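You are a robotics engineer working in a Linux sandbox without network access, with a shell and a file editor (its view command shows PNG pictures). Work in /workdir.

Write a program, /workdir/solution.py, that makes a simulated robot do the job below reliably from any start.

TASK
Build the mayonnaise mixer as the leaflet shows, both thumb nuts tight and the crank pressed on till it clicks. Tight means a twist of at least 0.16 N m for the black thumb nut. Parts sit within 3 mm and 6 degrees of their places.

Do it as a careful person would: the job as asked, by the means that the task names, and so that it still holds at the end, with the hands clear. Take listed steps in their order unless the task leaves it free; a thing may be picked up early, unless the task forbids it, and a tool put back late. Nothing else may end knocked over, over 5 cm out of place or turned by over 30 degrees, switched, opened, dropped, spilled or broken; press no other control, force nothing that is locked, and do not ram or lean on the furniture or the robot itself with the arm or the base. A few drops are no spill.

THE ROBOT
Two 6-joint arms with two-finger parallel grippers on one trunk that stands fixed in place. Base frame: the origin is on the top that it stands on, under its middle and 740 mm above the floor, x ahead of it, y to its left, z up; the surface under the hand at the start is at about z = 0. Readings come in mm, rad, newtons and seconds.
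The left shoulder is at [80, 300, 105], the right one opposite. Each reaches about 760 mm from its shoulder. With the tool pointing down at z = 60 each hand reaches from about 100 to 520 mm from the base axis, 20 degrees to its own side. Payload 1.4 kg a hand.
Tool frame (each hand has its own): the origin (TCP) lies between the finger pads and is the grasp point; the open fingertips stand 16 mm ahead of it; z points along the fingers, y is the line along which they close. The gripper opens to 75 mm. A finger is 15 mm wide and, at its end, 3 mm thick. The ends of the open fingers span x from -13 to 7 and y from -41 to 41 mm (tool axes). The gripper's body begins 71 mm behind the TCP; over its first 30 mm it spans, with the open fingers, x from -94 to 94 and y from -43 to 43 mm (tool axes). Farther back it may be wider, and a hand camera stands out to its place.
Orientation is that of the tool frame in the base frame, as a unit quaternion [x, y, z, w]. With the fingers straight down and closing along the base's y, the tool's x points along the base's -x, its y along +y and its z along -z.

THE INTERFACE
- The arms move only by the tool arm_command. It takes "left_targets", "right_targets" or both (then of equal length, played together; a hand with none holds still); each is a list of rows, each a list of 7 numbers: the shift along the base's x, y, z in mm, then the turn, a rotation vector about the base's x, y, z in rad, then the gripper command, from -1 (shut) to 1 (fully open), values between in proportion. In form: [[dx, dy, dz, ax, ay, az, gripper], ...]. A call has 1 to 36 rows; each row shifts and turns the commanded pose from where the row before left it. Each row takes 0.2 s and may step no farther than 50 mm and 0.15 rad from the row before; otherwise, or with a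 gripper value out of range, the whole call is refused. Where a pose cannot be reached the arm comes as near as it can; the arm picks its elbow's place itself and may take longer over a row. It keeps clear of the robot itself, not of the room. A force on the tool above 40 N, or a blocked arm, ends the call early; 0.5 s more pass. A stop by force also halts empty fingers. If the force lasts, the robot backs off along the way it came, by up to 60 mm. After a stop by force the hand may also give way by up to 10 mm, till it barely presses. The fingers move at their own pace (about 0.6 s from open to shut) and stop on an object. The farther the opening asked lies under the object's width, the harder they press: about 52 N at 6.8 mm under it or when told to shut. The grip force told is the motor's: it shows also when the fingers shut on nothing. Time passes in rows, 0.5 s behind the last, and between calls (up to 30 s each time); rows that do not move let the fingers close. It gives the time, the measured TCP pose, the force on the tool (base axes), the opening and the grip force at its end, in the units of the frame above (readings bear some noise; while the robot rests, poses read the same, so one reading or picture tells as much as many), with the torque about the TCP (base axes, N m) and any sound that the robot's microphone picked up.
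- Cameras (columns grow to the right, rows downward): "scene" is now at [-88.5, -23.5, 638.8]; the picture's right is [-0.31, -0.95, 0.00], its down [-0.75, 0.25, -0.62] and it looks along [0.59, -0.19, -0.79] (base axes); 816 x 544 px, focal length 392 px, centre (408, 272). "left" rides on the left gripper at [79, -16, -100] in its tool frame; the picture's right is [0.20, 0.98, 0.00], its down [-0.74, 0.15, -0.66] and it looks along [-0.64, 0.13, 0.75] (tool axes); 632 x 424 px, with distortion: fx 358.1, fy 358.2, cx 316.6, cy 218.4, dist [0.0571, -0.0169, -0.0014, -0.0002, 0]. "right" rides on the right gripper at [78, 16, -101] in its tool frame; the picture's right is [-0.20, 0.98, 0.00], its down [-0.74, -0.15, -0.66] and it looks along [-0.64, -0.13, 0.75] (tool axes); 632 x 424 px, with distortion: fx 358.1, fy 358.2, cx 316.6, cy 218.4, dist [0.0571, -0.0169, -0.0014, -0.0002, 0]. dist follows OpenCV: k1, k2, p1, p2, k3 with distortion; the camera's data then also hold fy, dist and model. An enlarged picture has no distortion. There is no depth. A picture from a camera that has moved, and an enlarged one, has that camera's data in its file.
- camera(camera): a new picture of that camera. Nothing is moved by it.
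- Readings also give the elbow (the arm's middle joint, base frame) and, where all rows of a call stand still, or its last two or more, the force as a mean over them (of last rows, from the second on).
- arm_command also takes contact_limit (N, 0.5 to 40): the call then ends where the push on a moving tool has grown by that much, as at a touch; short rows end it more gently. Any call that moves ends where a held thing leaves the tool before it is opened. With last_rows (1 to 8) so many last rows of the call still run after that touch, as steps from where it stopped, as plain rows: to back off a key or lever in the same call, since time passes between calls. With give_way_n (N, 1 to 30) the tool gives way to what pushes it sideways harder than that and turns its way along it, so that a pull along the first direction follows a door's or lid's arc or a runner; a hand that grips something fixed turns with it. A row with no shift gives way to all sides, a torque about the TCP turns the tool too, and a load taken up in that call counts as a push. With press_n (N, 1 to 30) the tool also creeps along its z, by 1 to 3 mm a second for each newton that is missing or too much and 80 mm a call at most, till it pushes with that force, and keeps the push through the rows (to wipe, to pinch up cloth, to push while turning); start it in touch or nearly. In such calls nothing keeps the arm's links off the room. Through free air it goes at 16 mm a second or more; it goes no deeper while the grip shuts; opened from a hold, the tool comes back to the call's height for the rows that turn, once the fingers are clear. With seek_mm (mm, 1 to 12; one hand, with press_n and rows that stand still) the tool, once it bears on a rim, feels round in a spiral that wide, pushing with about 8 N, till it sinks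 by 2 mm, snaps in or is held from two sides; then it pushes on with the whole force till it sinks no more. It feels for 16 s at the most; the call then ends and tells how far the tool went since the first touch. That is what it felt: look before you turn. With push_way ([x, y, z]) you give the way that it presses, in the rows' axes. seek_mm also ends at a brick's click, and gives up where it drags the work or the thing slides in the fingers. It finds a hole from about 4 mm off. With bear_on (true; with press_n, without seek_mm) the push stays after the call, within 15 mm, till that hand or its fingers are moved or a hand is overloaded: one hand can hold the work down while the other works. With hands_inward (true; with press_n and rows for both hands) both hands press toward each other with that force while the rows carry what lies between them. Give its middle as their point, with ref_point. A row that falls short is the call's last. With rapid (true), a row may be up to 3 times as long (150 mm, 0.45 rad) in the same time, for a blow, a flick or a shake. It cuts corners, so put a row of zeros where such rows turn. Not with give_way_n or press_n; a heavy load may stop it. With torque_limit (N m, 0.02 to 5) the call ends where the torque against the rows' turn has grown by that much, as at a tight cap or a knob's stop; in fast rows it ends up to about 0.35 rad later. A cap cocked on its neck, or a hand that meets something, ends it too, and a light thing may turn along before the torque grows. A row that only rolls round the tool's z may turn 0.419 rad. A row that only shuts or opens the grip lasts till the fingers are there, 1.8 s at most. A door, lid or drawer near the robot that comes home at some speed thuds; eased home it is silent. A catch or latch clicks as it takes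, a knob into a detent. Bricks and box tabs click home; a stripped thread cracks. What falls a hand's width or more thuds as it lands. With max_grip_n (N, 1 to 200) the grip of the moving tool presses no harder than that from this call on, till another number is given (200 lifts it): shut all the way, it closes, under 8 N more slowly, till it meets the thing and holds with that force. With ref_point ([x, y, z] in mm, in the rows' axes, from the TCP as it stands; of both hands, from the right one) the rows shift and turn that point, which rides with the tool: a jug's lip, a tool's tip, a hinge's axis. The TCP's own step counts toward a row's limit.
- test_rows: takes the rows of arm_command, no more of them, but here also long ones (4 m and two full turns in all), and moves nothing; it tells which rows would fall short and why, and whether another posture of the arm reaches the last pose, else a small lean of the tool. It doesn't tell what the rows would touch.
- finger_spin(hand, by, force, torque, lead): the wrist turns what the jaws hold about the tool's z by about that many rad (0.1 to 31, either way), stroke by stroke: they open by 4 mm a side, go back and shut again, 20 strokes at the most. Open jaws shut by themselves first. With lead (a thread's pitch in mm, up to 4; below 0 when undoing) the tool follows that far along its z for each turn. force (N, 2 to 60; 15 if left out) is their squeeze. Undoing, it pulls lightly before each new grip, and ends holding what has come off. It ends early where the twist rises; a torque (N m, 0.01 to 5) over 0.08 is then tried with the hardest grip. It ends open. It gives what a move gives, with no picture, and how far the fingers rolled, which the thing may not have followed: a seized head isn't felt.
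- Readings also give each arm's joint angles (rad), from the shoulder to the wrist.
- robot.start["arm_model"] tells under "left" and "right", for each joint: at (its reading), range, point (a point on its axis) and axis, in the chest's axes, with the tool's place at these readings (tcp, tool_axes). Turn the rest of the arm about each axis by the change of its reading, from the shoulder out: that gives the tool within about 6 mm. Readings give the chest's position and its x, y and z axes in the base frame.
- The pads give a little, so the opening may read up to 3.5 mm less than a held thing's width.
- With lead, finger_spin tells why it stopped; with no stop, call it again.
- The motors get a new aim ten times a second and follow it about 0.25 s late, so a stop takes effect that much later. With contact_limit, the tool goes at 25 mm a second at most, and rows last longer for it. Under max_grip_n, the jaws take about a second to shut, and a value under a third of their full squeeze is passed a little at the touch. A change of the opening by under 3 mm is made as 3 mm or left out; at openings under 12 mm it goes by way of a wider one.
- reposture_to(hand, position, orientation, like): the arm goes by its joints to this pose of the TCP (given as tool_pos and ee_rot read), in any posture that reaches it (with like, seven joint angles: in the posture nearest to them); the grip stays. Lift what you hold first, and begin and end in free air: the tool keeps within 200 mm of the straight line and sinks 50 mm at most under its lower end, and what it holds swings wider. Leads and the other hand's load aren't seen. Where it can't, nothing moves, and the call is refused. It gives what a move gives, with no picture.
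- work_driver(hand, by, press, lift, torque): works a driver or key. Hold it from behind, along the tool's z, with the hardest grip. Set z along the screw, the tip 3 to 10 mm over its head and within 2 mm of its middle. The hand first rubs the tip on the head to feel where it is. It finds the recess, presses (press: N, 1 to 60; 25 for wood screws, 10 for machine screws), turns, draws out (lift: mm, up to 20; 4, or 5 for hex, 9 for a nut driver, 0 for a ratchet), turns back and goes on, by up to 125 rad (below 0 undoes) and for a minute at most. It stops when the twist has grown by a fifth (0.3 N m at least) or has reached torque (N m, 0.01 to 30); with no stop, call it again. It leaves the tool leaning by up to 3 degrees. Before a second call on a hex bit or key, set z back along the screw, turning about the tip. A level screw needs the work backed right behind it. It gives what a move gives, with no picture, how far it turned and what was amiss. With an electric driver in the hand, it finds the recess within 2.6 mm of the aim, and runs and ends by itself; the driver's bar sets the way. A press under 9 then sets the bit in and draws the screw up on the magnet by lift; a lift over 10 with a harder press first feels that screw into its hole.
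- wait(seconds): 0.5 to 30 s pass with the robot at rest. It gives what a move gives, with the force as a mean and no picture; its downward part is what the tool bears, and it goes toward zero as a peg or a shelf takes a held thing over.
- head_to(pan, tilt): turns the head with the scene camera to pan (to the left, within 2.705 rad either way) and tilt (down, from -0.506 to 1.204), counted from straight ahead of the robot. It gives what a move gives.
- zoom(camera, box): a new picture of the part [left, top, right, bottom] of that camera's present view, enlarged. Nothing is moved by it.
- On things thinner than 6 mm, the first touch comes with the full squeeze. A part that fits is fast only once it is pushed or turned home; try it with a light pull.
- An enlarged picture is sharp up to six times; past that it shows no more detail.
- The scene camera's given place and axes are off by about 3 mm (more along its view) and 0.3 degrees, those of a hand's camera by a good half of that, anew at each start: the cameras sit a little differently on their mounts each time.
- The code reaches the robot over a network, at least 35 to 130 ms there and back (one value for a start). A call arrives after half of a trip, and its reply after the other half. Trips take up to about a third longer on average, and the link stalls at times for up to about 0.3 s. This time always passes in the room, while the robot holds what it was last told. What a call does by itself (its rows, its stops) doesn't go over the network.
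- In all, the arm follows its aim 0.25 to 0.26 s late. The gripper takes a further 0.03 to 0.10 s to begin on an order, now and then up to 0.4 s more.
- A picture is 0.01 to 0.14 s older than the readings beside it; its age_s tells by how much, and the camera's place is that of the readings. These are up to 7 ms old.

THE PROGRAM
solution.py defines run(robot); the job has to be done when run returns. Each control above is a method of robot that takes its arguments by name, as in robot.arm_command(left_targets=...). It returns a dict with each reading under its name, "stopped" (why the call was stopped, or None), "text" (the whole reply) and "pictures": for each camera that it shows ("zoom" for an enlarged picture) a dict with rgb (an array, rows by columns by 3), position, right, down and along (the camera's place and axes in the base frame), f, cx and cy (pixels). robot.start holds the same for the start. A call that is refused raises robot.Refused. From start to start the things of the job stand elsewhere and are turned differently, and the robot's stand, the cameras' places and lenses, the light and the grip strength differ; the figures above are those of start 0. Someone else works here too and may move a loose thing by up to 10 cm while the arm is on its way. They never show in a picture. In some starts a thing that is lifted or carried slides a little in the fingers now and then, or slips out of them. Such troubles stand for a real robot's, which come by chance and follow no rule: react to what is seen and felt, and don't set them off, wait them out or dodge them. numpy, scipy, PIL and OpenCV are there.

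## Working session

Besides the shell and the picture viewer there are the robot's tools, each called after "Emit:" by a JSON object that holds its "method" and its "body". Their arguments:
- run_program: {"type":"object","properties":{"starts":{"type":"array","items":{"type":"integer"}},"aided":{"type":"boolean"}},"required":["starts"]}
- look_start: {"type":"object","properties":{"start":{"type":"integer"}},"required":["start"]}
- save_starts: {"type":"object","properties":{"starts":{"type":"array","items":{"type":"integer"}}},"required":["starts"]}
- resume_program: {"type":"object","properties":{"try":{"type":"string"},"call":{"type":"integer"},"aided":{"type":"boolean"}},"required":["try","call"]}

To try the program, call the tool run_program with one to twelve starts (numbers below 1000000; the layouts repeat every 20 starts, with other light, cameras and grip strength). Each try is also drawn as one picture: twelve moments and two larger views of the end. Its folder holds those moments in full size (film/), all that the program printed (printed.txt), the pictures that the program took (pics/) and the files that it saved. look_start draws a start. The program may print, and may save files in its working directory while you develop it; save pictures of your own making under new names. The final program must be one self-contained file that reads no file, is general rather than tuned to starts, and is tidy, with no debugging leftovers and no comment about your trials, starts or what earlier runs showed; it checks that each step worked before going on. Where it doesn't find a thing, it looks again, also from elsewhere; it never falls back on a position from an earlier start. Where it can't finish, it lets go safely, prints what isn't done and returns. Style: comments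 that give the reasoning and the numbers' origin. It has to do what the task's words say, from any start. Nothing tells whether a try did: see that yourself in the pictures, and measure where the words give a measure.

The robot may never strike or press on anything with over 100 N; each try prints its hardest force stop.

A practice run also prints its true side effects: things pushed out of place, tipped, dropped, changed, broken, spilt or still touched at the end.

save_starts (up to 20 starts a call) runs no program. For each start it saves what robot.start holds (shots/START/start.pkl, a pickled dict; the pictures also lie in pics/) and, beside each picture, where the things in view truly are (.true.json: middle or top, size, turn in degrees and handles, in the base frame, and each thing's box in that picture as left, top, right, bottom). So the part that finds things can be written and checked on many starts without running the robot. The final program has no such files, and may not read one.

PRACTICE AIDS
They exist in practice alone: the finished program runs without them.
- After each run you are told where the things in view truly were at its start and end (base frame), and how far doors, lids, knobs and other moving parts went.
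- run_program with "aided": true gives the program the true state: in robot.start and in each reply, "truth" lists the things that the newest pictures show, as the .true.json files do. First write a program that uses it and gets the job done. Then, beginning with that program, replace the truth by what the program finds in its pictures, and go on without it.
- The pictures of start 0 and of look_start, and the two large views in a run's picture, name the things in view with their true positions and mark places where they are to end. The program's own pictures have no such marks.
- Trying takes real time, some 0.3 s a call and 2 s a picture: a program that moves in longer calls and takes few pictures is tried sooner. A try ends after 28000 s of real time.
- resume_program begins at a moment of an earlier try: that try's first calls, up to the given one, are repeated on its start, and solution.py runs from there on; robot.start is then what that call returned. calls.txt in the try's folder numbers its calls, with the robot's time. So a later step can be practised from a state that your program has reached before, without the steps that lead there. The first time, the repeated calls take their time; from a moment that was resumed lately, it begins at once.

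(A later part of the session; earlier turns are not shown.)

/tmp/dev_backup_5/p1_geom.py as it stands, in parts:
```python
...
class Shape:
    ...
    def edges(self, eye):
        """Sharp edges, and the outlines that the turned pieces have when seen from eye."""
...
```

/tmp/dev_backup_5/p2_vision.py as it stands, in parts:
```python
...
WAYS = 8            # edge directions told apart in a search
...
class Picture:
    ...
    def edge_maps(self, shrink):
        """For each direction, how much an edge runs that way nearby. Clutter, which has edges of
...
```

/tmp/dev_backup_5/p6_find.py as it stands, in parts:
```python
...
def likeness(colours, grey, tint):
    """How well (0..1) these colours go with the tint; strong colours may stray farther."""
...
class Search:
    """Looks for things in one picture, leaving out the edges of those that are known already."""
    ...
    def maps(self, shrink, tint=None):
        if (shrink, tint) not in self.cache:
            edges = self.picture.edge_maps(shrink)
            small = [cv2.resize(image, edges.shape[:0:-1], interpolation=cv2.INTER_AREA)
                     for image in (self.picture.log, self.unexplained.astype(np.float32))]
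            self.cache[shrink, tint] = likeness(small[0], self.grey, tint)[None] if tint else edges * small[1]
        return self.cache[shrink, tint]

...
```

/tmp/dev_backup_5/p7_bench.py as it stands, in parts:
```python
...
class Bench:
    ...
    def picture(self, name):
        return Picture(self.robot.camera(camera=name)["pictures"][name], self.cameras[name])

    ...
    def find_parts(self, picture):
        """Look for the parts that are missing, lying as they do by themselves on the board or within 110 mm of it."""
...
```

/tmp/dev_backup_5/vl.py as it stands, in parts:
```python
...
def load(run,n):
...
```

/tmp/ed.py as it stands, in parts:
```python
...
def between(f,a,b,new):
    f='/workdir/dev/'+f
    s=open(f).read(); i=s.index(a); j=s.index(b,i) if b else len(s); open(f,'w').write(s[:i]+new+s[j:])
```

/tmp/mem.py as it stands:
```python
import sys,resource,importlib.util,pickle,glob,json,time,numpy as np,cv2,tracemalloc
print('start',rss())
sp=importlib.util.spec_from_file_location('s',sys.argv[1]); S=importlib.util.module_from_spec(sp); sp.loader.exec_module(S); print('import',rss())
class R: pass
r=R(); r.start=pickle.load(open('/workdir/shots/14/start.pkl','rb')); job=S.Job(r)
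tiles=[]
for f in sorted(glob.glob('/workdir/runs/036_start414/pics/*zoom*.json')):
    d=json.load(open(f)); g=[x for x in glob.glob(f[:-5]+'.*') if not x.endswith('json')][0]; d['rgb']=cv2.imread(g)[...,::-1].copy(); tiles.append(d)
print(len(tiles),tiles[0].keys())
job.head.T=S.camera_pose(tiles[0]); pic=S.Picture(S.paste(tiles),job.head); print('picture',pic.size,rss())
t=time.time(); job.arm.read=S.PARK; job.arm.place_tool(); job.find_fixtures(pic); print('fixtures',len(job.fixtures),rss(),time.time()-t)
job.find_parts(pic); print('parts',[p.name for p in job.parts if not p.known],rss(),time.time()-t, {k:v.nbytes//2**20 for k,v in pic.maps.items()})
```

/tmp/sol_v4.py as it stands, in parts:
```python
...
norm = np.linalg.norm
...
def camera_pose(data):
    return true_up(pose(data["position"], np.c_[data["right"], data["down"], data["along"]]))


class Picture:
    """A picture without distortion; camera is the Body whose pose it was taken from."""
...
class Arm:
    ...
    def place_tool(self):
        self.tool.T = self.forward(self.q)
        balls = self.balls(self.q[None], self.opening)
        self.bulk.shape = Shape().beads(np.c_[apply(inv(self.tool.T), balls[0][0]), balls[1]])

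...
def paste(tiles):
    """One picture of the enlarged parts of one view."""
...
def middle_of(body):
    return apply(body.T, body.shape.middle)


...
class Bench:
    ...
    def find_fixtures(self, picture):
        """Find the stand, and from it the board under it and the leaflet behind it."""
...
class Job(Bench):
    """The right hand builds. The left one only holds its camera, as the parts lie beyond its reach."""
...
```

```bash
cd /workdir; sed -n 1,76p dev/p2_vision.py; sed -n 136,244p dev/p2_vision.py; grep -n "def find_parts" -B2 -A110 dev/p7_bench.py; python /tmp/mem.py /tmp/sol_v4.py
```

```text
from p1_geom import *  #DEV


# ------------------------------------------------------------------ pictures

WAYS = 8            # edge directions told apart in a search


def camera_pose(data):
    return true_up(pose(data["position"], np.c_[data["right"], data["down"], data["along"]]))


class Picture:
    """A picture without distortion; camera is the Body whose pose it was taken from."""

    def __init__(self, data, camera):
        self.rgb, self.camera = data["rgb"], camera
        # Pixel centres lie at whole numbers here, half a pixel from the camera's count.
        self.f, self.centre = data["f"], np.array([data["cx"], data["cy"]]) - 0.5
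        self.size = np.array(self.rgb.shape[1::-1])
        if "dist" in data:
            # A 5 % longer lens keeps the straightened picture free of empty borders.
            lens, straight = (np.array([[fx, 0, self.centre[0]], [0, fy, self.centre[1]], [0, 0, 1]])
                              for fx, fy in ((self.f, data["fy"]), (1.05 * self.f,) * 2))
            grid = cv2.initUndistortRectifyMap(lens, np.array(data["dist"], float), None, straight,
                                               self.rgb.shape[1::-1], cv2.CV_32FC1)
            self.rgb = cv2.remap(self.rgb, *grid, cv2.INTER_CUBIC, borderMode=cv2.BORDER_REPLICATE)
            self.f *= 1.05
        # On a log scale an edge counts the same in the light and in the shade.
        self.log = cv2.GaussianBlur(np.log(self.rgb.astype(np.float32) + 25), (0, 0), 0.8)
        self.maps = {}

    def project(self, points):
        p = apply(inv(self.camera.T), points)
        return self.centre + self.f * p[..., :2] / np.maximum(p[..., 2:], 1)

    def ray(self, pixel):
        return self.camera.T[:3, :3] @ np.r_[(np.asarray(pixel) - self.centre) / self.f, 1]

    def shows(self, points, border=3):
        uv = self.project(points)
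        return ((uv > border) & (uv < self.size - 1 - border)).all(-1) & \
               (apply(inv(self.camera.T), points)[..., 2] > 20)

    def pixel(self, point):
        """The width of a pixel at that point, in mm."""
        return apply(inv(self.camera.T), point)[..., 2] / self.f

    def normals(self, points, directions):
        along = unit(self.project(points + 0.05 * directions) - self.project(points))
        return np.c_[-along[:, 1], along[:, 0]]

    def sample(self, image, uv):
        flat = uv.reshape(len(uv), -1, 2).astype(np.float32)
        out = cv2.remap(image, flat, None, cv2.INTER_LINEAR, borderMode=cv2.BORDER_REPLICATE)
        return out.reshape(uv.shape[:-1] + image.shape[2:])

    def crossings(self, uv, normals, reach, keep=5):
        """The strongest edges that cross each normal within reach: offsets (px) and strengths (0..1)."""
        offsets = np.arange(-reach - 2, reach + 3)
        along = np.c_[normals[:, 1], -normals[:, 0]]
        grid = uv[:, None, None] + offsets[:, None, None] * normals[:, None, None] \
            + np.array([-1.5, 0, 1.5])[:, None] * along[:, None, None]
        strip = self.sample(self.log, grid)
        across = norm((strip[:, 2:] - strip[:, :-2]).mean(2), axis=-1) / 2
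        askew = norm(strip[:, 1:-1, 2] - strip[:, 1:-1, 0], axis=-1) / 3
        before, here, after = across[:, :-2], across[:, 1:-1], across[:, 2:]
        peak = (here > before) & (here >= after)
        shift = 0.5 * (before - after) / np.minimum(before - 2 * here + after, -1e-9)
        # Grain gives slopes of about 0.01 a pixel; an edge that runs askew is another edge.
        strength = peak * here ** 2 / (here ** 2 + 0.03 ** 2 + (2.5 * askew[:, 1:-1]) ** 2)
        best = np.argsort(-strength, axis=1)[:, :keep]
        return (np.take_along_axis(offsets[2:-2] + shift.clip(-1, 1), best, 1),
                np.take_along_axis(strength, best, 1))

    def edge_maps(self, shrink):
        return np.average(self.misses(0.8)[2], weights=np.where(flank, 0.05, 1)) * len(self.edges)

    def gradient(self, points):
        """How far the points cross their normals in the picture for each mm of shift in the room."""
        C = self.picture.camera.T
        p = apply(inv(C), points)
        g = np.c_[self.normals, -(self.normals * p[:, :2]).sum(1) / p[:, 2]] * (self.picture.f / p[:, 2:])
        return g @ C[:3, :3].T


def loose(shift, tilt, z=None, yaw=None):
    """A covariance for a pose: mm and degrees; z and yaw, about the room's upright, may differ."""
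    return np.diag(np.r_[shift, shift, shift if z is None else z,
                         deg([tilt, tilt, tilt if yaw is None else yaw])] ** 2 + 1e-10)


def fit(pictures, bodies, free, blockers, reach=8, expected=None):
    """Move the free frames till the bodies' edges lie on those in the pictures.

    free maps each frame to the covariance of its pose about the expected one (by default, where
    it is now). reach is how many pixels off the edges may be at first; each round halves it.
    Returns for each view of a body: the body, how many of its edge points were found, and of how many."""
    frames = list(free)
    expected = {f: (expected or {}).get(f, f.local) for f in frames}
    prior = [np.linalg.inv(free[f]) for f in frames]
    blur = reach / 2
    while True:
        matches = [Match(b, p, blockers, int(2.5 * blur + 1.5)) for p in pictures for b in bodies]
        matches = [m for m in matches if len(m.edges)]
        for width in (blur, blur * 0.85, blur * 0.7, blur * 0.6):
            H, g = np.zeros((6 * len(frames),) * 2), np.zeros(6 * len(frames))
            for i, f in enumerate(frames):
                at = slice(6 * i, 6 * i + 6)
                H[at, at] = prior[i]
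                g[at] = prior[i] @ step_to(f.T, expected[f] if f.parent is None else f.parent.T @ expected[f])
            for m in matches:
                points, miss, sure = m.misses(width)
                slope = m.gradient(points)
                J = np.hstack([np.c_[slope, np.cross(points - f.T[:3, 3], slope)]
                               * (m.body.rides_on(f) - m.picture.camera.rides_on(f)) for f in frames])
                # Neighbouring points err alike, so each counts as if it were 1.5 px unsure, or more;
                # and however many there are, they can't place a thing better than its form is known.
                slack = m.body.shape.slack / m.picture.pixel(points)
                weighted = J.T * (sure / (max(1.5, 1.5 * width) ** 2 + slack ** 2 * len(points) / 2))
                H += weighted @ J
                g += weighted @ miss
            step = np.linalg.solve(H, g)
            changes = [inv(f.T) @ moved(f.T, step[6 * i:6 * i + 6]) for i, f in enumerate(frames)]
            for f, change in zip(frames, changes):
                f.local = true_up(f.local @ change)
        if blur < 1.3:
            break
        blur = max(blur / 2, 1.2)
    return [(m.body, m.found(), len(m.edges)) for m in matches]


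def slide(maps, uv, layers, reach):
    """The mean of maps[layer] at the points uv, for every shift of up to reach pixels.
    The layers count about alike, however many points each has."""
    total = np.zeros((len(maps),) + (2 * reach + 1,) * 2, np.float32)
    height, width = maps.shape[1:]
    for (u, v), k in zip(np.round(uv).astype(int) - reach, layers):
        u0, v0, u1, v1 = max(u, 0), max(v, 0), min(u + 2 * reach + 1, width), min(v + 2 * reach + 1, height)
        if u1 > u0 and v1 > v0:
            total[k, v0 - v:v1 - v, u0 - u:u1 - u] += maps[k, v0:v1, u0:u1]
    counts = np.bincount(layers, minlength=len(maps))
    weights = 1 / (counts + 0.5 * counts.mean())
    return np.tensordot(weights, total, 1) / (weights @ counts)


def way_of(normals):
    return np.round(np.arctan2(normals[:, 1], normals[:, 0]) * WAYS / np.pi).astype(int) % WAYS


def aim_camera(picture, frame, bodies, blockers, doubt, tries=4):
    """Poses of the frame that carries the camera, drawn from the covariance doubt, at which the
    bodies' edges lie best on the picture's; the best first."""
    start, camera, rng = frame.T, inv(frame.T) @ picture.camera.T, np.random.default_rng(0)
    edges = [(b.T, visible_edges(b, picture, blockers, 6)) for b in bodies]
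    points = np.concatenate([apply(T, e[:, :3]) for T, e in edges])
    directions = np.concatenate([e[:, 3:] @ T[:3, :3].T for T, e in edges])
    if len(points) < 20:
        return []
    every, shrink = len(points) // 250 + 1, 3
    points, layers = points[::every], way_of(picture.normals(points, directions))[::every]
    maps = np.pad(picture.edge_maps(shrink), ((0, 0), (20, 20), (20, 20)))
    counts = np.bincount(layers)
    weights = 1 / (counts + 0.5 * counts.mean())[layers]

    def aimed(T, reach):
        """Each drawn pose is also turned about the camera, which only slides the picture."""
        C = T @ camera
        p = apply(inv(C), points)
        uv = (picture.centre + picture.f * p[:, :2] / np.maximum(p[:, 2:], 1) + 0.5) // shrink + 20
        u, v = uv.clip(10, np.array(maps.shape[:0:-1]) - 11).astype(int).T[:, :, None, None]
        shifts = np.arange(-reach, reach + 1)
        score = np.tensordot(weights, maps[layers[:, None, None], v + shifts[:, None], u + shifts], 1)
        v, u = shifts[list(np.unravel_index(score.argmax(), score.shape))] * shrink / picture.f
        return score.max(), C @ turn([v, -u, 0]) @ inv(camera)

    found, centres = [], [start]
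    for spread, count, reach in ((1.2, 500, 8), (0.4, 40, 3), (0.15, 30, 2)):
        found += [aimed(moved(T, step), reach) for T in centres
                  for step in spread * rng.multivariate_normal(np.zeros(6), doubt, count)]
        centres = []
        for _, T in sorted(found, key=by_score, reverse=True):
            if len(centres) < 8 and all(norm(step_to(T, other) * [1, 1, 1, 200, 200, 200]) > 8 for other in centres):
                centres.append(T)
    return centres[:tries]
228-                part.known = self.fit_best([picture], [part], [part], free, [(6, {}), (16, {})]) > 0.6
229-
230:    def find_parts(self, picture):
231-        """Look for the parts that are missing, lying as they do by themselves on the board or within 110 mm of it."""
232-        search = Search(picture, self.blockers(), self.grey(picture))
233-        # Large and plain things first: what they explain can't be mistaken for something else.
234-        for fallen, kind in itertools.product((0, 1), sorted(KINDS.values(), key=lambda kind: -kind.shape.radius)):
235-            missing = [part for part in self.parts if part.kind is kind and not part.known]
236-            if not missing:
237-                continue
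238-            cell = 110 if kind.shape.radius > 100 else 70
239-            xs, ys = (np.linspace(cell / 2 - half, half - cell / 2, int(2 * half / cell) + 1)
240-                      for half in BOARD_HALF + 110)
241-            cells = [c for c in apply(self.board.T, list(itertools.product(xs, ys, [BOARD_TOP])))
242-                     if picture.shows(c, -60) and (not kind.tint or search.coloured(c, cell, kind.tint[0]))]
243-            starts = [resting(kind.shape, R, c, BOARD_TOP) for c in cells for R in rests(kind, kind.tilts[fallen])]
244-            found = self.likely(search, missing[0], starts, cell)
245-            if kind.leans and not fallen:
246-                found += self.likely(search, missing[0], self.leaning(kind), cell)
247-            for _, T in sorted(found, key=by_score, reverse=True):
248-                if missing:
249-                    part = missing[0]
250-                    part.T = T
251-                    # It is judged anew, as its twin may have taken those edges meanwhile.
252-                    score = search.support(part)
253-                    free = self.has_room(part, 3)  #DEV
254-                    if DEBUG or score > .55: print('  ', part.name, round(score, 2), middle_of(part).round(), round(np.degrees(angle(T[:3, 2], Z))), free)  #DEV
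255-                    # What shows in full is there, even if it has come to lie on or against something else.
256-                    if score > (SURE if self.has_room(part, 3) else 0.95):
257-                        part.known = True
258-                        search.explain(missing.pop(0))
259-
260-    def has_room(self, part, tolerance):
261-        return all(overlap(part, other) < tolerance for other in self.things() if other not in (part, self.board))
262-
263-    def leaning(self, kind):
264-        """Poses in which a flat part leans on the board's edges, with its low side on the table."""
265-        starts = []
266-        for axis, side in itertools.product((0, 1), (-1, 1)):
267-            out, along = side * self.board.T[:3, axis], self.board.T[:3, 1 - axis]
268-            half = BOARD_HALF[1 - axis]
269-            for s, tilt in itertools.product(np.arange(35 - half, half, 70), deg([22, 35, 47, 59])):
270-                middle = self.board.T[:3, 3] + out * (BOARD_HALF[axis] + 8) + along * s
271-                starts += [resting(kind.shape, rot(np.cross(Z, out) * tilt) @ rot(Z * yaw), middle, 0)
272-                           for yaw in kind.yaws]
273-        return starts
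274-
275-    def likely(self, search, part, starts, cell):
276-        """The few best poses for the part near those starts, each fitted and scored."""
277-        kind, picture = part.kind, search.picture
278-        found = [search.shifted(kind.shape, T, 0.62 * cell, kind.grain, kind.tint) for T in starts]
279-        scored = []
280-        for T in itertools.islice(distinct(kind, found), 100):
281-            part.T = T
282-            self.lay(part, search.eye)
283-            if not self.has_room(part, 6) or covered(part, search.eye, search.known) > 0.8:
284-                continue
285-            for reach in (8 * kind.grain, 6, 4):
286-                self.lay(part, search.eye)
287-                fit([picture], [part], {part: doubt_at_rest(part)}, search.known, reach)
288-                line_up_teeth(part, [picture], search.known)
289-            scored.append((search.support(part), part.T))
290-            if len(scored) == 10:
291-                break
292-        return scored
293-
294-
295-class Hunt:
296-    """The search for one part that is lost. After a fall it may lie anyhow and on top of anything, which
297-    one picture can't tell. So what one suggests is only believed once another, from elsewhere, bears it out."""
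298-
299-    def __init__(self, bench, part, likely):
300-        self.bench, self.part, self.likely = bench, part, likely
301-        self.searches, self.guesses, self.agreed, self.followed, self.found = [], [], [], [], None
302-
303-    def middles(self, picture):
304-        """Points 11 degrees of view apart where the part may be: on and round the board, or up on the stand."""
305-        bench, eye = self.bench, picture.camera.T[:3, 3]
306-        counts = np.ceil(picture.size / picture.f / 0.2)
307-        rays = np.array([picture.ray(picture.size * (np.array(ij) + 0.5) / counts)
308-                         for ij in np.ndindex(*counts.astype(int))])
309-        low, *high = (eye + rays * (z - eye[2]) / rays[:, 2:] for z in (30, 100, 170))
310-        high = np.concatenate(high)
311-        points = np.r_[low[bench.over_board(low, -250)],
312-                       high[(abs(apply(inv(bench.stand.T), high)[:, :2]) < (170, 100)).all(1)]]
313-        return points[picture.shows(points)]
314-
315-    def add(self, picture):
316-        bench, part, tint = self.bench, self.part, self.part.kind.tint
317-        # The arm moves on, so the picture keeps the camera's place and the arm's as they were.
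318-        picture.camera, *arms = (Body(b.name, b.shape, b.T, grow=b.grow)
319-                                 for b in (picture.camera, bench.arm.bulk, bench.watcher.bulk))
320-        search = Search(picture, bench.things() + arms, bench.grey(picture))
321-        for _, T, first in self.guesses:
322-            self.check(T, first, search)
323-        middles = [middle for middle in self.middles(picture)
324-                   if (not tint or search.coloured(middle, 0.14 * norm(middle - search.eye), tint[0]))
325-                   and (self.found is None or norm(middle - apply(self.found, part.shape.middle)) < 100)]
326-        drawn = [item for middle in middles for item in search.tumbled(part.kind, middle, bench.rng)]
327-        fitted = []
328-        for T in [*self.likely, *itertools.islice(distinct(part.kind, drawn), 80)]:
329-            depth = np.r_[40 * unit(apply(T, part.shape.middle) - search.eye), 0, 0, 0]
330-            fitted.append((self.fit(T, [search], loose(8, 12) + np.outer(depth, depth))[0], part.T))
331-        for T in itertools.islice(distinct(part.kind, [guess for guess in fitted if guess[0] > 0.5]), 8):
332-            self.guesses.append((self.fit(T, [search], loose(1, 1))[0], T, search))
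333-            if DEBUG: print('      guess', round(self.guesses[-1][0], 2), middle_of(part).round(), round(np.degrees(angle(part.T[:3, 2], Z))))  #DEV
334-            for second in self.searches:
335-                self.check(T, search, second)
336-        self.searches.append(search)
337-        verdicts = [self.verdict(T, level) for T in itertools.islice(distinct(part.kind, self.agreed), 6)
338-                    for level in (False, True) if not level or abs(T[2, 2]) > 0.95]
339-        self.found = max([(0, None), *verdicts], key=by_score)[1]
340-
start (43, 43)
import (84, 84)
12 dict_keys(['position', 'right', 'down', 'along', 'f', 'cx', 'cy', 'age_s', 'rgb'])
picture [1909 1750] (194, 156)
fixtures 7 (216, 213) 1.6039586067199707
parts [] (699, 384) 24.03932285308838 {8: 1, 9: 1, 7: 2, 6: 2, 5: 4, 4: 6, 3: 11, 2: 25, 1: 101}
```

```bash
cd /workdir; cp -r dev /tmp/dev_backup_6; cat > /tmp/e1.py <<'EOF'
from ed import *
between('/workdir/dev/p2_vision.py', "            small = cv2.resize(self.log, None, fx=1 / shrink", "        return self.maps[shrink]", 
'''            # A pasted picture has over 3 million pixels; one colour at a time and half precision save memory.
            xx = yy = xy = 0
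            for i in range(3):
                small = cv2.resize(self.log[..., i], None, fx=1 / shrink, fy=1 / shrink, interpolation=cv2.INTER_AREA)
                gx, gy = cv2.Scharr(small, -1, 1, 0) / 32, cv2.Scharr(small, -1, 0, 1) / 32
                xx, yy, xy = xx + gx * gx, yy + gy * gy, xy + gx * gy
            way, strength = np.arctan2(2 * xy, xx - yy) / 2, (xx + yy) / (xx + yy + 0.04 ** 2)
            maps = self.maps[shrink] = np.empty((WAYS, *way.shape), np.float16)
            for k in range(WAYS):
                fitting = strength * np.cos(way - k * np.pi / WAYS) ** 10
                maps[k] = cv2.GaussianBlur(cv2.dilate(fitting, np.ones((2, 2))), (0, 0), 0.7)
            maps -= maps.mean(0)
''')
EOF
cat /tmp/ed.py
```

```text
def sub(f,a,b,n=1):
    f='/workdir/dev/'+f
    s=open(f).read(); assert s.count(a)>=1,(f,a); open(f,'w').write(s.replace(a,b) if n==0 else s.replace(a,b,n))
def between(f,a,b,new):
    f='/workdir/dev/'+f
    s=open(f).read(); i=s.index(a); j=s.index(b,i) if b else len(s); open(f,'w').write(s[:i]+new+s[j:])
```

```bash
cd /tmp; sed -i "s#'/workdir/dev/p2_vision.py'#'p2_vision.py'#" e1.py; cat >> e1.py <<'EOF'
between('p6_find.py', "            edges = self.picture.edge_maps(shrink)\n", "        return self.cache[shrink, tint]",
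'''            edges = self.picture.edge_maps(shrink)
            small = cv2.resize(self.picture.log if tint else self.unexplained.astype(np.float32), edges.shape[:0:-1],
                               interpolation=cv2.INTER_AREA)
            self.cache[shrink, tint] = likeness(small, self.grey, tint)[None] if tint else edges * small
''')
EOF
python e1.py; cd /workdir; sed -n 74,95p dev/p2_vision.py; python dev/build.py /tmp/sol_v5.py; OMP_NUM_THREADS=1 python /tmp/mem.py /tmp/sol_v5.py; grep -n "edge_maps\|\.maps(" dev/p*.py; python -c "import numpy; print(numpy.__version__)"
```

```text
                np.take_along_axis(strength, best, 1))

    def edge_maps(self, shrink):
        """For each direction, how much an edge runs that way nearby. Clutter, which has edges of
        all directions, comes out as naught."""
        if shrink not in self.maps:
            # A pasted picture has over 3 million pixels; one colour at a time and half precision save memory.
            xx = yy = xy = 0
            for i in range(3):
                small = cv2.resize(self.log[..., i], None, fx=1 / shrink, fy=1 / shrink, interpolation=cv2.INTER_AREA)
                gx, gy = cv2.Scharr(small, -1, 1, 0) / 32, cv2.Scharr(small, -1, 0, 1) / 32
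                xx, yy, xy = xx + gx * gx, yy + gy * gy, xy + gx * gy
            way, strength = np.arctan2(2 * xy, xx - yy) / 2, (xx + yy) / (xx + yy + 0.04 ** 2)
            maps = self.maps[shrink] = np.empty((WAYS, *way.shape), np.float16)
            for k in range(WAYS):
                fitting = strength * np.cos(way - k * np.pi / WAYS) ** 10
                maps[k] = cv2.GaussianBlur(cv2.dilate(fitting, np.ones((2, 2))), (0, 0), 0.7)
            maps -= maps.mean(0)
        return self.maps[shrink]


def hidden(points, eye, blockers):
unused: []
undefined: set()
2530 lines; over 120: []
['print(f"The {nut.name} took a twist of {twist:.2f} N m.")', 'print(f"{part.name}: {upset}")', 'print(f"On leaving: {upset}")', 'print(f"Stopping: {upset}")', 'print(f"Not built in: {\', \'.join(left)}." if left else "The mixer is built.")']
start (43, 43)
import (84, 84)
12 dict_keys(['position', 'right', 'down', 'along', 'f', 'cx', 'cy', 'age_s', 'rgb'])
picture [1909 1750] (194, 156)
fixtures 7 (205, 202) 1.688178300857544
parts [] (588, 289) 25.22343158721924 {8: 0, 9: 0, 7: 1, 6: 1, 5: 2, 4: 3, 3: 5, 2: 12, 1: 50}
dev/p2_vision.py:76:    def edge_maps(self, shrink):
dev/p2_vision.py:225:    maps = np.pad(picture.edge_maps(shrink), ((0, 0), (20, 20), (20, 20)))
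dev/p6_find.py:77:            edges = self.picture.edge_maps(shrink)
dev/p6_find.py:90:        window = self.maps(4, tint)[0, max(int(v - r), 0):max(int(v + r), 0), max(int(u - r), 0):max(int(u + r), 0)]
dev/p6_find.py:103:        score = slide(self.maps(shrink), (picture.project(points) + 0.5) / shrink - 0.5,
dev/p6_find.py:107:            score *= 0.3 + 0.7 * slide(self.maps(shrink, tint[0]), uv, np.zeros(len(uv), int), steps)
dev/p6_find.py:140:        points, maps = apply(body.T, edges[:, :3]), self.maps(shrink)
2.3.5
```

```bash
cd /workdir; cat > /tmp/mem2.py <<'EOF'
import sys,tracemalloc
src=open('/tmp/mem.py').read()
pre,post=src.split("job.find_parts(pic)")
exec(pre)
tracemalloc.start()
o=S.Search.maps
def m(self,shrink,tint=None):
    new=(shrink,tint) not in self.cache
    if new: tracemalloc.reset_peak(); a=tracemalloc.get_traced_memory()[0]
    r=o(self,shrink,tint)
    if new and shrink<3: print(shrink,tint,r.dtype,'before',a>>20,'after/peak',[x>>20 for x in tracemalloc.get_traced_memory()],rss())
    return r
S.Search.maps=m
job.find_parts(pic); print(rss())
EOF
OMP_NUM_THREADS=1 python /tmp/mem2.py /tmp/sol_v5.py; grep -n "def grey" -A10 dev/p7_bench.py
```

```text
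start (43, 43)
import (84, 84)
12 dict_keys(['position', 'right', 'down', 'along', 'f', 'cx', 'cy', 'age_s', 'rgb'])
picture [1909 1750] (194, 156)
fixtures 7 (205, 202) 1.7042806148529053
2 None float32 before 12 after/peak [51, 60] (268, 268)
2 None float32 before 27 after/peak [52, 55] (268, 262)
2 brass float64 before 52 after/peak [59, 84] (268, 268)
2 None float32 before 35 after/peak [60, 63] (268, 268)
2 red float64 before 60 after/peak [67, 92] (278, 278)
2 None float32 before 41 after/peak [67, 70] (278, 278)
1 None float32 before 67 after/peak [220, 259] (459, 447)
1 red float64 before 220 after/peak [246, 348] (574, 447)
2 None float32 before 119 after/peak [145, 148] (574, 345)
2 cream float64 before 145 after/peak [151, 177] (574, 361)
1 None float32 before 151 after/peak [253, 266] (574, 479)
1 cream float64 before 253 after/peak [279, 381] (593, 517)
2 None float32 before 153 after/peak [178, 181] (593, 415)
2 black float64 before 178 after/peak [185, 210] (593, 415)
(593, 288)
157:    def grey(self, picture):
158-        """The board's colour in this picture, by which the light's cast is told."""
159-        points = apply(self.board.T, [(x, y, BOARD_TOP) for x in range(-150, 151, 10) for y in range(-330, 331, 10)])
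160-        points = points[picture.shows(points)]
161-        points = points[~hidden(points, picture.camera.T[:3, 3], self.blockers())]
162-        if not len(points):
163-            return np.median(picture.log[::9, ::9], (0, 1))
164-        return np.median(picture.sample(picture.log, picture.project(points)), 0)
165-
166-    def lay(self, part, eye):
167-        """Slide a loose part along its line of sight till it rests on what is under it."""
```

```bash
cd /tmp; cat > e2.py <<'EOF'
from ed import *
between('p6_find.py', "            edges = self.picture.edge_maps(shrink)\n", "        return self.cache[shrink, tint]",
'''            edges = self.picture.edge_maps(shrink)
            small = cv2.resize(self.picture.log if tint else self.unexplained.astype(np.float32), edges.shape[:0:-1],
                               interpolation=cv2.INTER_AREA)
            self.cache[shrink, tint] = (np.float32([[likeness(row, self.grey, tint) for row in small]]) if tint
                                        else edges * small)
''')
EOF
python e2.py; cd /workdir; python dev/build.py /tmp/sol_v5.py; export OMP_NUM_THREADS=1; python /tmp/mem.py /tmp/sol_v5.py; ls runs | grep -E "^03[346]"; nproc
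```

```text
unused: []
undefined: set()
2531 lines; over 120: []
['print(f"The {nut.name} took a twist of {twist:.2f} N m.")', 'print(f"{part.name}: {upset}")', 'print(f"On leaving: {upset}")', 'print(f"Stopping: {upset}")', 'print(f"Not built in: {\', \'.join(left)}." if left else "The mixer is built.")']
start (43, 43)
import (84, 84)
12 dict_keys(['position', 'right', 'down', 'along', 'f', 'cx', 'cy', 'age_s', 'rgb'])
picture [1909 1750] (194, 156)
fixtures 7 (205, 202) 1.7696552276611328
parts [] (490, 286) 24.992334604263306 {8: 0, 9: 0, 7: 1, 6: 1, 5: 2, 4: 3, 3: 5, 2: 12, 1: 50}
033_start312
033_start313
033_start314
033_start315
033_start316
033_start317
033_start318
033_start319
033_start320
033_start321
033_start322
033_start323
034_start312
034_start313
034_start314
034_start315
036_start412
036_start413
036_start414
036_start415
036_start416
036_start417
036_start418
036_start419
036_start420
036_start421
036_start422
036_start423
1
```

```bash
cd /workdir; cat > /tmp/eq.py <<'EOF'
import sys,importlib.util,pickle,glob,json,time,numpy as np,cv2
def mod(p):
    sp=importlib.util.spec_from_file_location('s',p); S=importlib.util.module_from_spec(sp); sp.loader.exec_module(S); return S
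A,B=mod('/tmp/sol_v4.py'),mod('/tmp/sol_v5.py')
class R: pass
for n in sys.argv[1:]:
    out=[]
    fs=sorted(glob.glob(f'/workdir/runs/036_start{n}/pics/*zoom*.json'))[:12]
    if len(fs)<12: print(n,'no tiles',len(fs)); continue
    for S in (A,B):
        r=R(); r.start=pickle.load(open(f'/workdir/shots/{int(n)%20}/start.pkl','rb')); job=S.Job(r)
        tiles=[]
        for f in fs:
            d=json.load(open(f)); g=[x for x in glob.glob(f[:-5]+'.*') if not x.endswith('json')][0]; d['rgb']=cv2.imread(g)[...,::-1].copy(); tiles.append(d)
        job.head.T=S.camera_pose(tiles[0]); pic=S.Picture(S.paste(tiles),job.head)
        job.arm.read=S.PARK; job.arm.place_tool(); job.find_fixtures(pic); job.find_parts(pic)
        out.append({p.name:(p.known,S.middle_of(p)) for p in job.parts})
    print(n,[k for k,v in out[0].items() if not v[0]],[k for k,v in out[1].items() if not v[0]],'max diff %.2f'%max(np.linalg.norm(out[0][k][1]-out[1][k][1]) for k in out[0] if out[0][k][0]),flush=True)
EOF
OMP_NUM_THREADS=1 python /tmp/eq.py 412 414 415 417 418 419 420 421 423
```

```text
412 ['right thumb nut'] ['right thumb nut'] max diff 0.00
414 [] [] max diff 0.00
415 [] [] max diff 0.00
417 [] [] max diff 0.00
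418 [] [] max diff 0.00
419 [] [] max diff 0.00
420 [] [] max diff 0.00
421 [] [] max diff 0.00
423 [] [] max diff 0.00
```

```bash
cd /workdir; cp /tmp/sol_v5.py solution.py; cp -r dev /tmp/dev_backup_7; python -m py_compile solution.py; rm -rf __pycache__
```

```text
(no output)
```

Emit:
{"method": "run_program", "body": {"starts": [424,425,426,427,428,434]}}

```text
start 424: the program ran to its end; ended at 1544 s after 881 calls; force stops 0; side effects: none; picture: runs/037_start424/film.png
truly, at the start (base frame, mm): mixer jar middle [420.0, 11.0, 65.0], turned -144.0 degrees; mixer bridge middle [499.0, -245.0, 26.0], turned -90.0 degrees; wire beater middle [290.0, 40.0, 76.0], turned -90.0 degrees; small gear middle [200.0, -383.0, 7.0], turned -141.0 degrees; wire beater middle [290.0, -40.0, 76.0], turned -90.0 degrees; small gear middle [301.0, -489.0, 19.0], turned -90.0 degrees; large gear middle [364.0, -429.0, 41.0], turned 174.0 degrees; gear strap middle [425.0, -245.0, 23.0], turned -90.0 degrees; oil funnel middle [484.0, -552.0, 49.0], turned 149.0 degrees; drip pin middle [500.0, -480.0, 50.0], turned -90.0 degrees; black thumb nut middle [247.0, -447.0, 20.0], turned 178.0 degrees; black thumb nut middle [400.0, -527.0, 20.0], turned -41.0 degrees; mixer crank middle [477.0, -416.0, 23.0], turned -140.0 degrees; red napkin middle [481.0, 226.0, 18.0], its own corners [[499.0, 219.0, 8.0], [533.0, 145.0, 10.0], [459.0, 111.0, 1.0], [379.0, 328.0, 1.0]], 33% lying open; blue peg tin middle [270.0, 290.0, 15.0], turned -90.0 degrees; clothes peg middle [260.0, 195.0, 6.0], turned -90.0 degrees
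truly, at the end (base frame, mm): mixer jar middle [306.0, -235.0, 79.0], turned -142.0 degrees; mixer bridge middle [295.0, -255.0, 154.0], turned -90.0 degrees; wire beater middle [306.0, -217.0, 104.0], turned -135.0 degrees; small gear middle [306.0, -217.0, 159.0], turned -60.0 degrees; wire beater middle [306.0, -254.0, 104.0], turned -118.0 degrees; small gear middle [306.0, -253.0, 159.0], turned -29.0 degrees; large gear middle [305.0, -303.0, 180.0], turned -177.0 degrees; gear strap middle [306.0, -255.0, 171.0], turned -90.0 degrees; oil funnel middle [268.0, -236.0, 178.0], turned -165.0 degrees; drip pin middle [268.0, -236.0, 203.0], turned -62.0 degrees; black thumb nut middle [305.0, -350.0, 182.0], turned 24.0 degrees; black thumb nut middle [305.0, -160.0, 182.0], turned 160.0 degrees; mixer crank middle [305.0, -322.0, 215.0], turned -91.0 degrees; red napkin middle [481.0, 226.0, 18.0], its own corners [[499.0, 219.0, 8.0], [533.0, 145.0, 10.0], [459.0, 111.0, 1.0], [379.0, 328.0, 1.0]], 33% lying open; blue peg tin middle [270.0, 290.0, 15.0], turned -90.0 degrees; clothes peg middle [260.0, 195.0, 6.0], turned -90.0 degrees
The left thumb nut took a twist of 0.43 N m.
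The right thumb nut took a twist of 0.33 N m.
The mixer is built.

start 425: the program ran to its end; ended at 1501 s after 883 calls; force stops 0; side effects: none; picture: runs/037_start425/film.png
truly, at the start (base frame, mm): mixer jar middle [403.0, -22.0, 65.0], turned 23.0 degrees; mixer bridge middle [499.0, -245.0, 26.0], turned -90.0 degrees; wire beater middle [290.0, 40.0, 76.0], turned -90.0 degrees; small gear middle [218.0, -424.0, 16.0], turned 63.0 degrees; wire beater middle [290.0, -40.0, 76.0], turned -90.0 degrees; small gear middle [270.0, -485.0, 19.0], turned -90.0 degrees; large gear middle [341.0, -420.0, 41.0], turned -100.0 degrees; gear strap middle [425.0, -245.0, 23.0], turned -90.0 degrees; oil funnel middle [412.0, -564.0, 49.0], turned -18.0 degrees; drip pin middle [500.0, -480.0, 50.0], turned -90.0 degrees; black thumb nut middle [287.0, -562.0, 20.0], turned -69.0 degrees; black thumb nut middle [335.0, -555.0, 20.0], turned -90.0 degrees; mixer crank middle [444.0, -446.0, 23.0], turned -99.0 degrees; red napkin middle [481.0, 226.0, 18.0], its own corners [[499.0, 219.0, 8.0], [533.0, 145.0, 10.0], [459.0, 111.0, 1.0], [379.0, 328.0, 1.0]], 33% lying open; blue peg tin middle [270.0, 290.0, 15.0], turned -90.0 degrees; clothes peg middle [260.0, 195.0, 6.0], turned -90.0 degrees
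truly, at the end (base frame, mm): mixer jar middle [306.0, -235.0, 79.0], turned 26.0 degrees; mixer bridge middle [295.0, -255.0, 154.0], turned -90.0 degrees; wire beater middle [306.0, -254.0, 104.0], turned -134.0 degrees; small gear middle [305.0, -216.0, 159.0], turned 122.0 degrees; wire beater middle [305.0, -215.0, 104.0], turned -119.0 degrees; small gear middle [305.0, -254.0, 159.0], turned -31.0 degrees; large gear middle [305.0, -303.0, 180.0], turned -116.0 degrees; gear strap middle [306.0, -254.0, 171.0], turned -90.0 degrees; oil funnel middle [268.0, -235.0, 178.0], turned 28.0 degrees; drip pin middle [266.0, -236.0, 203.0], turned -60.0 degrees; black thumb nut middle [305.0, -160.0, 182.0], turned 168.0 degrees; black thumb nut middle [305.0, -350.0, 182.0], turned 102.0 degrees; mixer crank middle [305.0, -321.0, 215.0], turned -91.0 degrees; red napkin middle [481.0, 226.0, 18.0], its own corners [[499.0, 219.0, 8.0], [533.0, 145.0, 10.0], [459.0, 111.0, 1.0], [379.0, 328.0, 1.0]], 33% lying open; blue peg tin middle [270.0, 290.0, 15.0], turned -90.0 degrees; clothes peg middle [260.0, 195.0, 6.0], turned -90.0 degrees
left small gear: the left small gear isn't where it was
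The left thumb nut took a twist of 0.32 N m.
The right thumb nut took a twist of 0.33 N m.
The mixer is built.

start 426: the program ran to its end; ended at 1546 s after 907 calls; force stops 0; side effects: none; picture: runs/037_start426/film.png
truly, at the start (base frame, mm): mixer jar middle [488.0, -14.0, 65.0], turned -169.0 degrees; mixer bridge middle [499.0, -245.0, 26.0], turned -90.0 degrees; wire beater middle [354.0, 15.0, 76.0], turned 109.0 degrees; small gear middle [205.0, -452.0, 7.0], turned 169.0 degrees; wire beater middle [290.0, -40.0, 76.0], turned -90.0 degrees; small gear middle [306.0, -602.0, 16.0], turned -168.0 degrees; large gear middle [350.0, -440.0, 41.0], turned -90.0 degrees; gear strap middle [425.0, -245.0, 23.0], turned -90.0 degrees; oil funnel middle [532.0, -561.0, 49.0], turned -63.0 degrees; drip pin middle [500.0, -480.0, 50.0], turned -90.0 degrees; black thumb nut middle [321.0, -503.0, 20.0], turned 75.0 degrees; black thumb nut middle [384.0, -513.0, 20.0], turned 172.0 degrees; mixer crank middle [493.0, -380.0, 23.0], turned -161.0 degrees; red napkin middle [481.0, 226.0, 18.0], its own corners [[499.0, 219.0, 8.0], [533.0, 145.0, 10.0], [459.0, 111.0, 1.0], [379.0, 328.0, 1.0]], 33% lying open; blue peg tin middle [270.0, 290.0, 15.0], turned -90.0 degrees; clothes peg middle [260.0, 195.0, 6.0], turned -90.0 degrees
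truly, at the end (base frame, mm): mixer jar middle [306.0, -236.0, 79.0], turned 179.0 degrees; mixer bridge middle [295.0, -255.0, 154.0], turned -90.0 degrees; wire beater middle [305.0, -215.0, 104.0], turned 74.0 degrees; small gear middle [306.0, -215.0, 159.0], turned -117.0 degrees; wire beater middle [306.0, -254.0, 104.0], turned -118.0 degrees; small gear middle [306.0, -254.0, 159.0], turned -100.0 degrees; large gear middle [305.0, -303.0, 180.0], turned -62.0 degrees; gear strap middle [305.0, -255.0, 171.0], turned -90.0 degrees; oil funnel middle [268.0, -235.0, 178.0], turned -18.0 degrees; drip pin middle [266.0, -236.0, 203.0], turned -60.0 degrees; black thumb nut middle [304.0, -350.0, 182.0], turned -129.0 degrees; black thumb nut middle [305.0, -160.0, 182.0], turned 25.0 degrees; mixer crank middle [305.0, -321.0, 215.0], turned -90.0 degrees; red napkin middle [481.0, 226.0, 18.0], its own corners [[499.0, 219.0, 8.0], [533.0, 145.0, 10.0], [459.0, 111.0, 1.0], [379.0, 328.0, 1.0]], 33% lying open; blue peg tin middle [270.0, 290.0, 15.0], turned -90.0 degrees; clothes peg middle [260.0, 195.0, 6.0], turned -90.0 degrees
The left thumb nut took a twist of 0.41 N m.
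The right thumb nut took a twist of 0.45 N m.
The mixer is built.

start 427: the program ran to its end; ended at 1537 s after 909 calls; force stops 0; side effects: none; picture: runs/037_start427/film.png
truly, at the start (base frame, mm): mixer jar middle [455.0, 0.0, 65.0], turned -90.0 degrees; mixer bridge middle [499.0, -245.0, 26.0], turned -90.0 degrees; wire beater middle [351.0, -17.0, 76.0], turned -58.0 degrees; small gear middle [193.0, -459.0, 7.0], turned -34.0 degrees; wire beater middle [351.0, -86.0, 76.0], turned 97.0 degrees; small gear middle [294.0, -558.0, 19.0], turned -122.0 degrees; large gear middle [349.0, -461.0, 41.0], turned -139.0 degrees; gear strap middle [425.0, -245.0, 23.0], turned -90.0 degrees; oil funnel middle [515.0, -540.0, 49.0], turned -179.0 degrees; drip pin middle [500.0, -480.0, 50.0], turned -90.0 degrees; black thumb nut middle [271.0, -434.0, 20.0], turned -70.0 degrees; black thumb nut middle [512.0, -432.0, 20.0], turned 129.0 degrees; mixer crank middle [445.0, -493.0, 23.0], turned 42.0 degrees; red napkin middle [481.0, 226.0, 18.0], its own corners [[499.0, 219.0, 8.0], [533.0, 145.0, 10.0], [459.0, 111.0, 1.0], [379.0, 328.0, 1.0]], 33% lying open; blue peg tin middle [270.0, 290.0, 15.0], turned -90.0 degrees; clothes peg middle [260.0, 195.0, 6.0], turned -90.0 degrees
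truly, at the end (base frame, mm): mixer jar middle [307.0, -235.0, 79.0], turned -89.0 degrees; mixer bridge middle [295.0, -255.0, 154.0], turned -90.0 degrees; wire beater middle [306.0, -254.0, 104.0], turned -89.0 degrees; small gear middle [305.0, -216.0, 159.0], turned 42.0 degrees; wire beater middle [305.0, -216.0, 104.0], turned 104.0 degrees; small gear middle [306.0, -253.0, 159.0], turned -59.0 degrees; large gear middle [305.0, -303.0, 180.0], turned -123.0 degrees; gear strap middle [306.0, -255.0, 171.0], turned -90.0 degrees; oil funnel middle [268.0, -235.0, 178.0], turned -134.0 degrees; drip pin middle [268.0, -235.0, 203.0], turned -62.0 degrees; black thumb nut middle [305.0, -350.0, 182.0], turned 89.0 degrees; black thumb nut middle [305.0, -160.0, 182.0], turned -5.0 degrees; mixer crank middle [305.0, -322.0, 215.0], turned -91.0 degrees; red napkin middle [481.0, 226.0, 18.0], its own corners [[499.0, 219.0, 8.0], [533.0, 145.0, 10.0], [459.0, 111.0, 1.0], [379.0, 328.0, 1.0]], 33% lying open; blue peg tin middle [270.0, 290.0, 15.0], turned -90.0 degrees; clothes peg middle [260.0, 195.0, 6.0], turned -90.0 degrees
The left thumb nut took a twist of 0.31 N m.
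The right thumb nut took a twist of 0.42 N m.
The mixer is built.

start 428: the program ran to its end; ended at 1534 s after 888 calls; force stops 0; side effects: none; picture: runs/037_start428/film.png
truly, at the start (base frame, mm): mixer jar middle [414.0, 45.0, 65.0], turned -177.0 degrees; mixer bridge middle [499.0, -245.0, 26.0], turned -90.0 degrees; wire beater middle [290.0, 40.0, 76.0], turned -90.0 degrees; small gear middle [219.0, -410.0, 16.0], turned 101.0 degrees; wire beater middle [322.0, -29.0, 76.0], turned 30.0 degrees; small gear middle [305.0, -483.0, 19.0], turned -7.0 degrees; large gear middle [378.0, -450.0, 41.0], turned -45.0 degrees; gear strap middle [425.0, -245.0, 23.0], turned -90.0 degrees; oil funnel middle [445.0, -540.0, 49.0], turned 110.0 degrees; drip pin middle [500.0, -480.0, 50.0], turned -90.0 degrees; black thumb nut middle [283.0, -589.0, 20.0], turned 31.0 degrees; black thumb nut middle [377.0, -536.0, 20.0], turned 154.0 degrees; mixer crank middle [494.0, -399.0, 23.0], turned -133.0 degrees; red napkin middle [481.0, 226.0, 18.0], its own corners [[499.0, 219.0, 8.0], [533.0, 145.0, 10.0], [459.0, 111.0, 1.0], [379.0, 328.0, 1.0]], 33% lying open; blue peg tin middle [270.0, 290.0, 15.0], turned -90.0 degrees; clothes peg middle [260.0, 195.0, 6.0], turned -90.0 degrees
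truly, at the end (base frame, mm): mixer jar middle [305.0, -235.0, 79.0], turned 147.0 degrees; mixer bridge middle [295.0, -255.0, 154.0], turned -90.0 degrees; wire beater middle [305.0, -216.0, 104.0], turned -135.0 degrees; small gear middle [305.0, -216.0, 159.0], turned -99.0 degrees; wire beater middle [305.0, -254.0, 104.0], turned -1.0 degrees; small gear middle [305.0, -253.0, 159.0], turned 40.0 degrees; large gear middle [305.0, -303.0, 180.0], turned -33.0 degrees; gear strap middle [305.0, -256.0, 171.0], turned -90.0 degrees; oil funnel middle [267.0, -235.0, 178.0], turned 155.0 degrees; drip pin middle [268.0, -236.0, 203.0], turned -60.0 degrees; black thumb nut middle [305.0, -160.0, 182.0], turned -95.0 degrees; black thumb nut middle [305.0, -350.0, 182.0], turned -30.0 degrees; mixer crank middle [305.0, -322.0, 215.0], turned -91.0 degrees; red napkin middle [481.0, 226.0, 18.0], its own corners [[499.0, 219.0, 8.0], [533.0, 145.0, 10.0], [459.0, 111.0, 1.0], [379.0, 328.0, 1.0]], 33% lying open; blue peg tin middle [270.0, 290.0, 15.0], turned -90.0 degrees; clothes peg middle [260.0, 195.0, 6.0], turned -90.0 degrees
large gear: the large gear isn't where it was
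The left thumb nut took a twist of 0.33 N m.
The right thumb nut took a twist of 0.32 N m.
The mixer is built.

start 434: the program ran to its end; ended at 1467 s after 856 calls; force stops 0; side effects: none; picture: runs/037_start434/film.png
truly, at the start (base frame, mm): mixer jar middle [440.0, 23.0, 65.0], turned 127.0 degrees; mixer bridge middle [499.0, -245.0, 26.0], turned -90.0 degrees; wire beater middle [323.0, 21.0, 76.0], turned 163.0 degrees; small gear middle [200.0, -450.0, 7.0], turned -160.0 degrees; wire beater middle [290.0, -40.0, 76.0], turned -90.0 degrees; small gear middle [279.0, -539.0, 19.0], turned -14.0 degrees; large gear middle [350.0, -440.0, 41.0], turned -90.0 degrees; gear strap middle [425.0, -245.0, 23.0], turned -90.0 degrees; oil funnel middle [406.0, -556.0, 49.0], turned -9.0 degrees; drip pin middle [500.0, -480.0, 50.0], turned -90.0 degrees; black thumb nut middle [258.0, -604.0, 12.0], turned -120.0 degrees; black thumb nut middle [328.0, -501.0, 20.0], turned 89.0 degrees; mixer crank middle [444.0, -408.0, 23.0], turned -113.0 degrees; red napkin middle [481.0, 226.0, 18.0], its own corners [[499.0, 219.0, 8.0], [533.0, 145.0, 10.0], [459.0, 111.0, 1.0], [379.0, 328.0, 1.0]], 33% lying open; blue peg tin middle [270.0, 290.0, 15.0], turned -90.0 degrees; clothes peg middle [260.0, 195.0, 6.0], turned -90.0 degrees
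truly, at the end (base frame, mm): mixer jar middle [306.0, -235.0, 79.0], turned 85.0 degrees; mixer bridge middle [294.0, -255.0, 154.0], turned -90.0 degrees; wire beater middle [305.0, -255.0, 104.0], turned 121.0 degrees; small gear middle [306.0, -216.0, 159.0], turned -73.0 degrees; wire beater middle [306.0, -216.0, 104.0], turned -119.0 degrees; small gear middle [305.0, -255.0, 159.0], turned 56.0 degrees; large gear middle [305.0, -303.0, 180.0], turned -62.0 degrees; gear strap middle [305.0, -254.0, 171.0], turned -90.0 degrees; oil funnel middle [268.0, -236.0, 178.0], turned 51.0 degrees; drip pin middle [268.0, -236.0, 203.0], turned -60.0 degrees; black thumb nut middle [305.0, -350.0, 182.0], turned 110.0 degrees; black thumb nut middle [305.0, -160.0, 182.0], turned -33.0 degrees; mixer crank middle [305.0, -322.0, 215.0], turned -90.0 degrees; red napkin middle [481.0, 226.0, 18.0], its own corners [[499.0, 219.0, 8.0], [533.0, 145.0, 10.0], [459.0, 111.0, 1.0], [379.0, 328.0, 1.0]], 33% lying open; blue peg tin middle [270.0, 290.0, 15.0], turned -90.0 degrees; clothes peg middle [260.0, 195.0, 6.0], turned -90.0 degrees
The left thumb nut took a twist of 0.38 N m.
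The right thumb nut took a twist of 0.35 N m.
The mixer is built.
```

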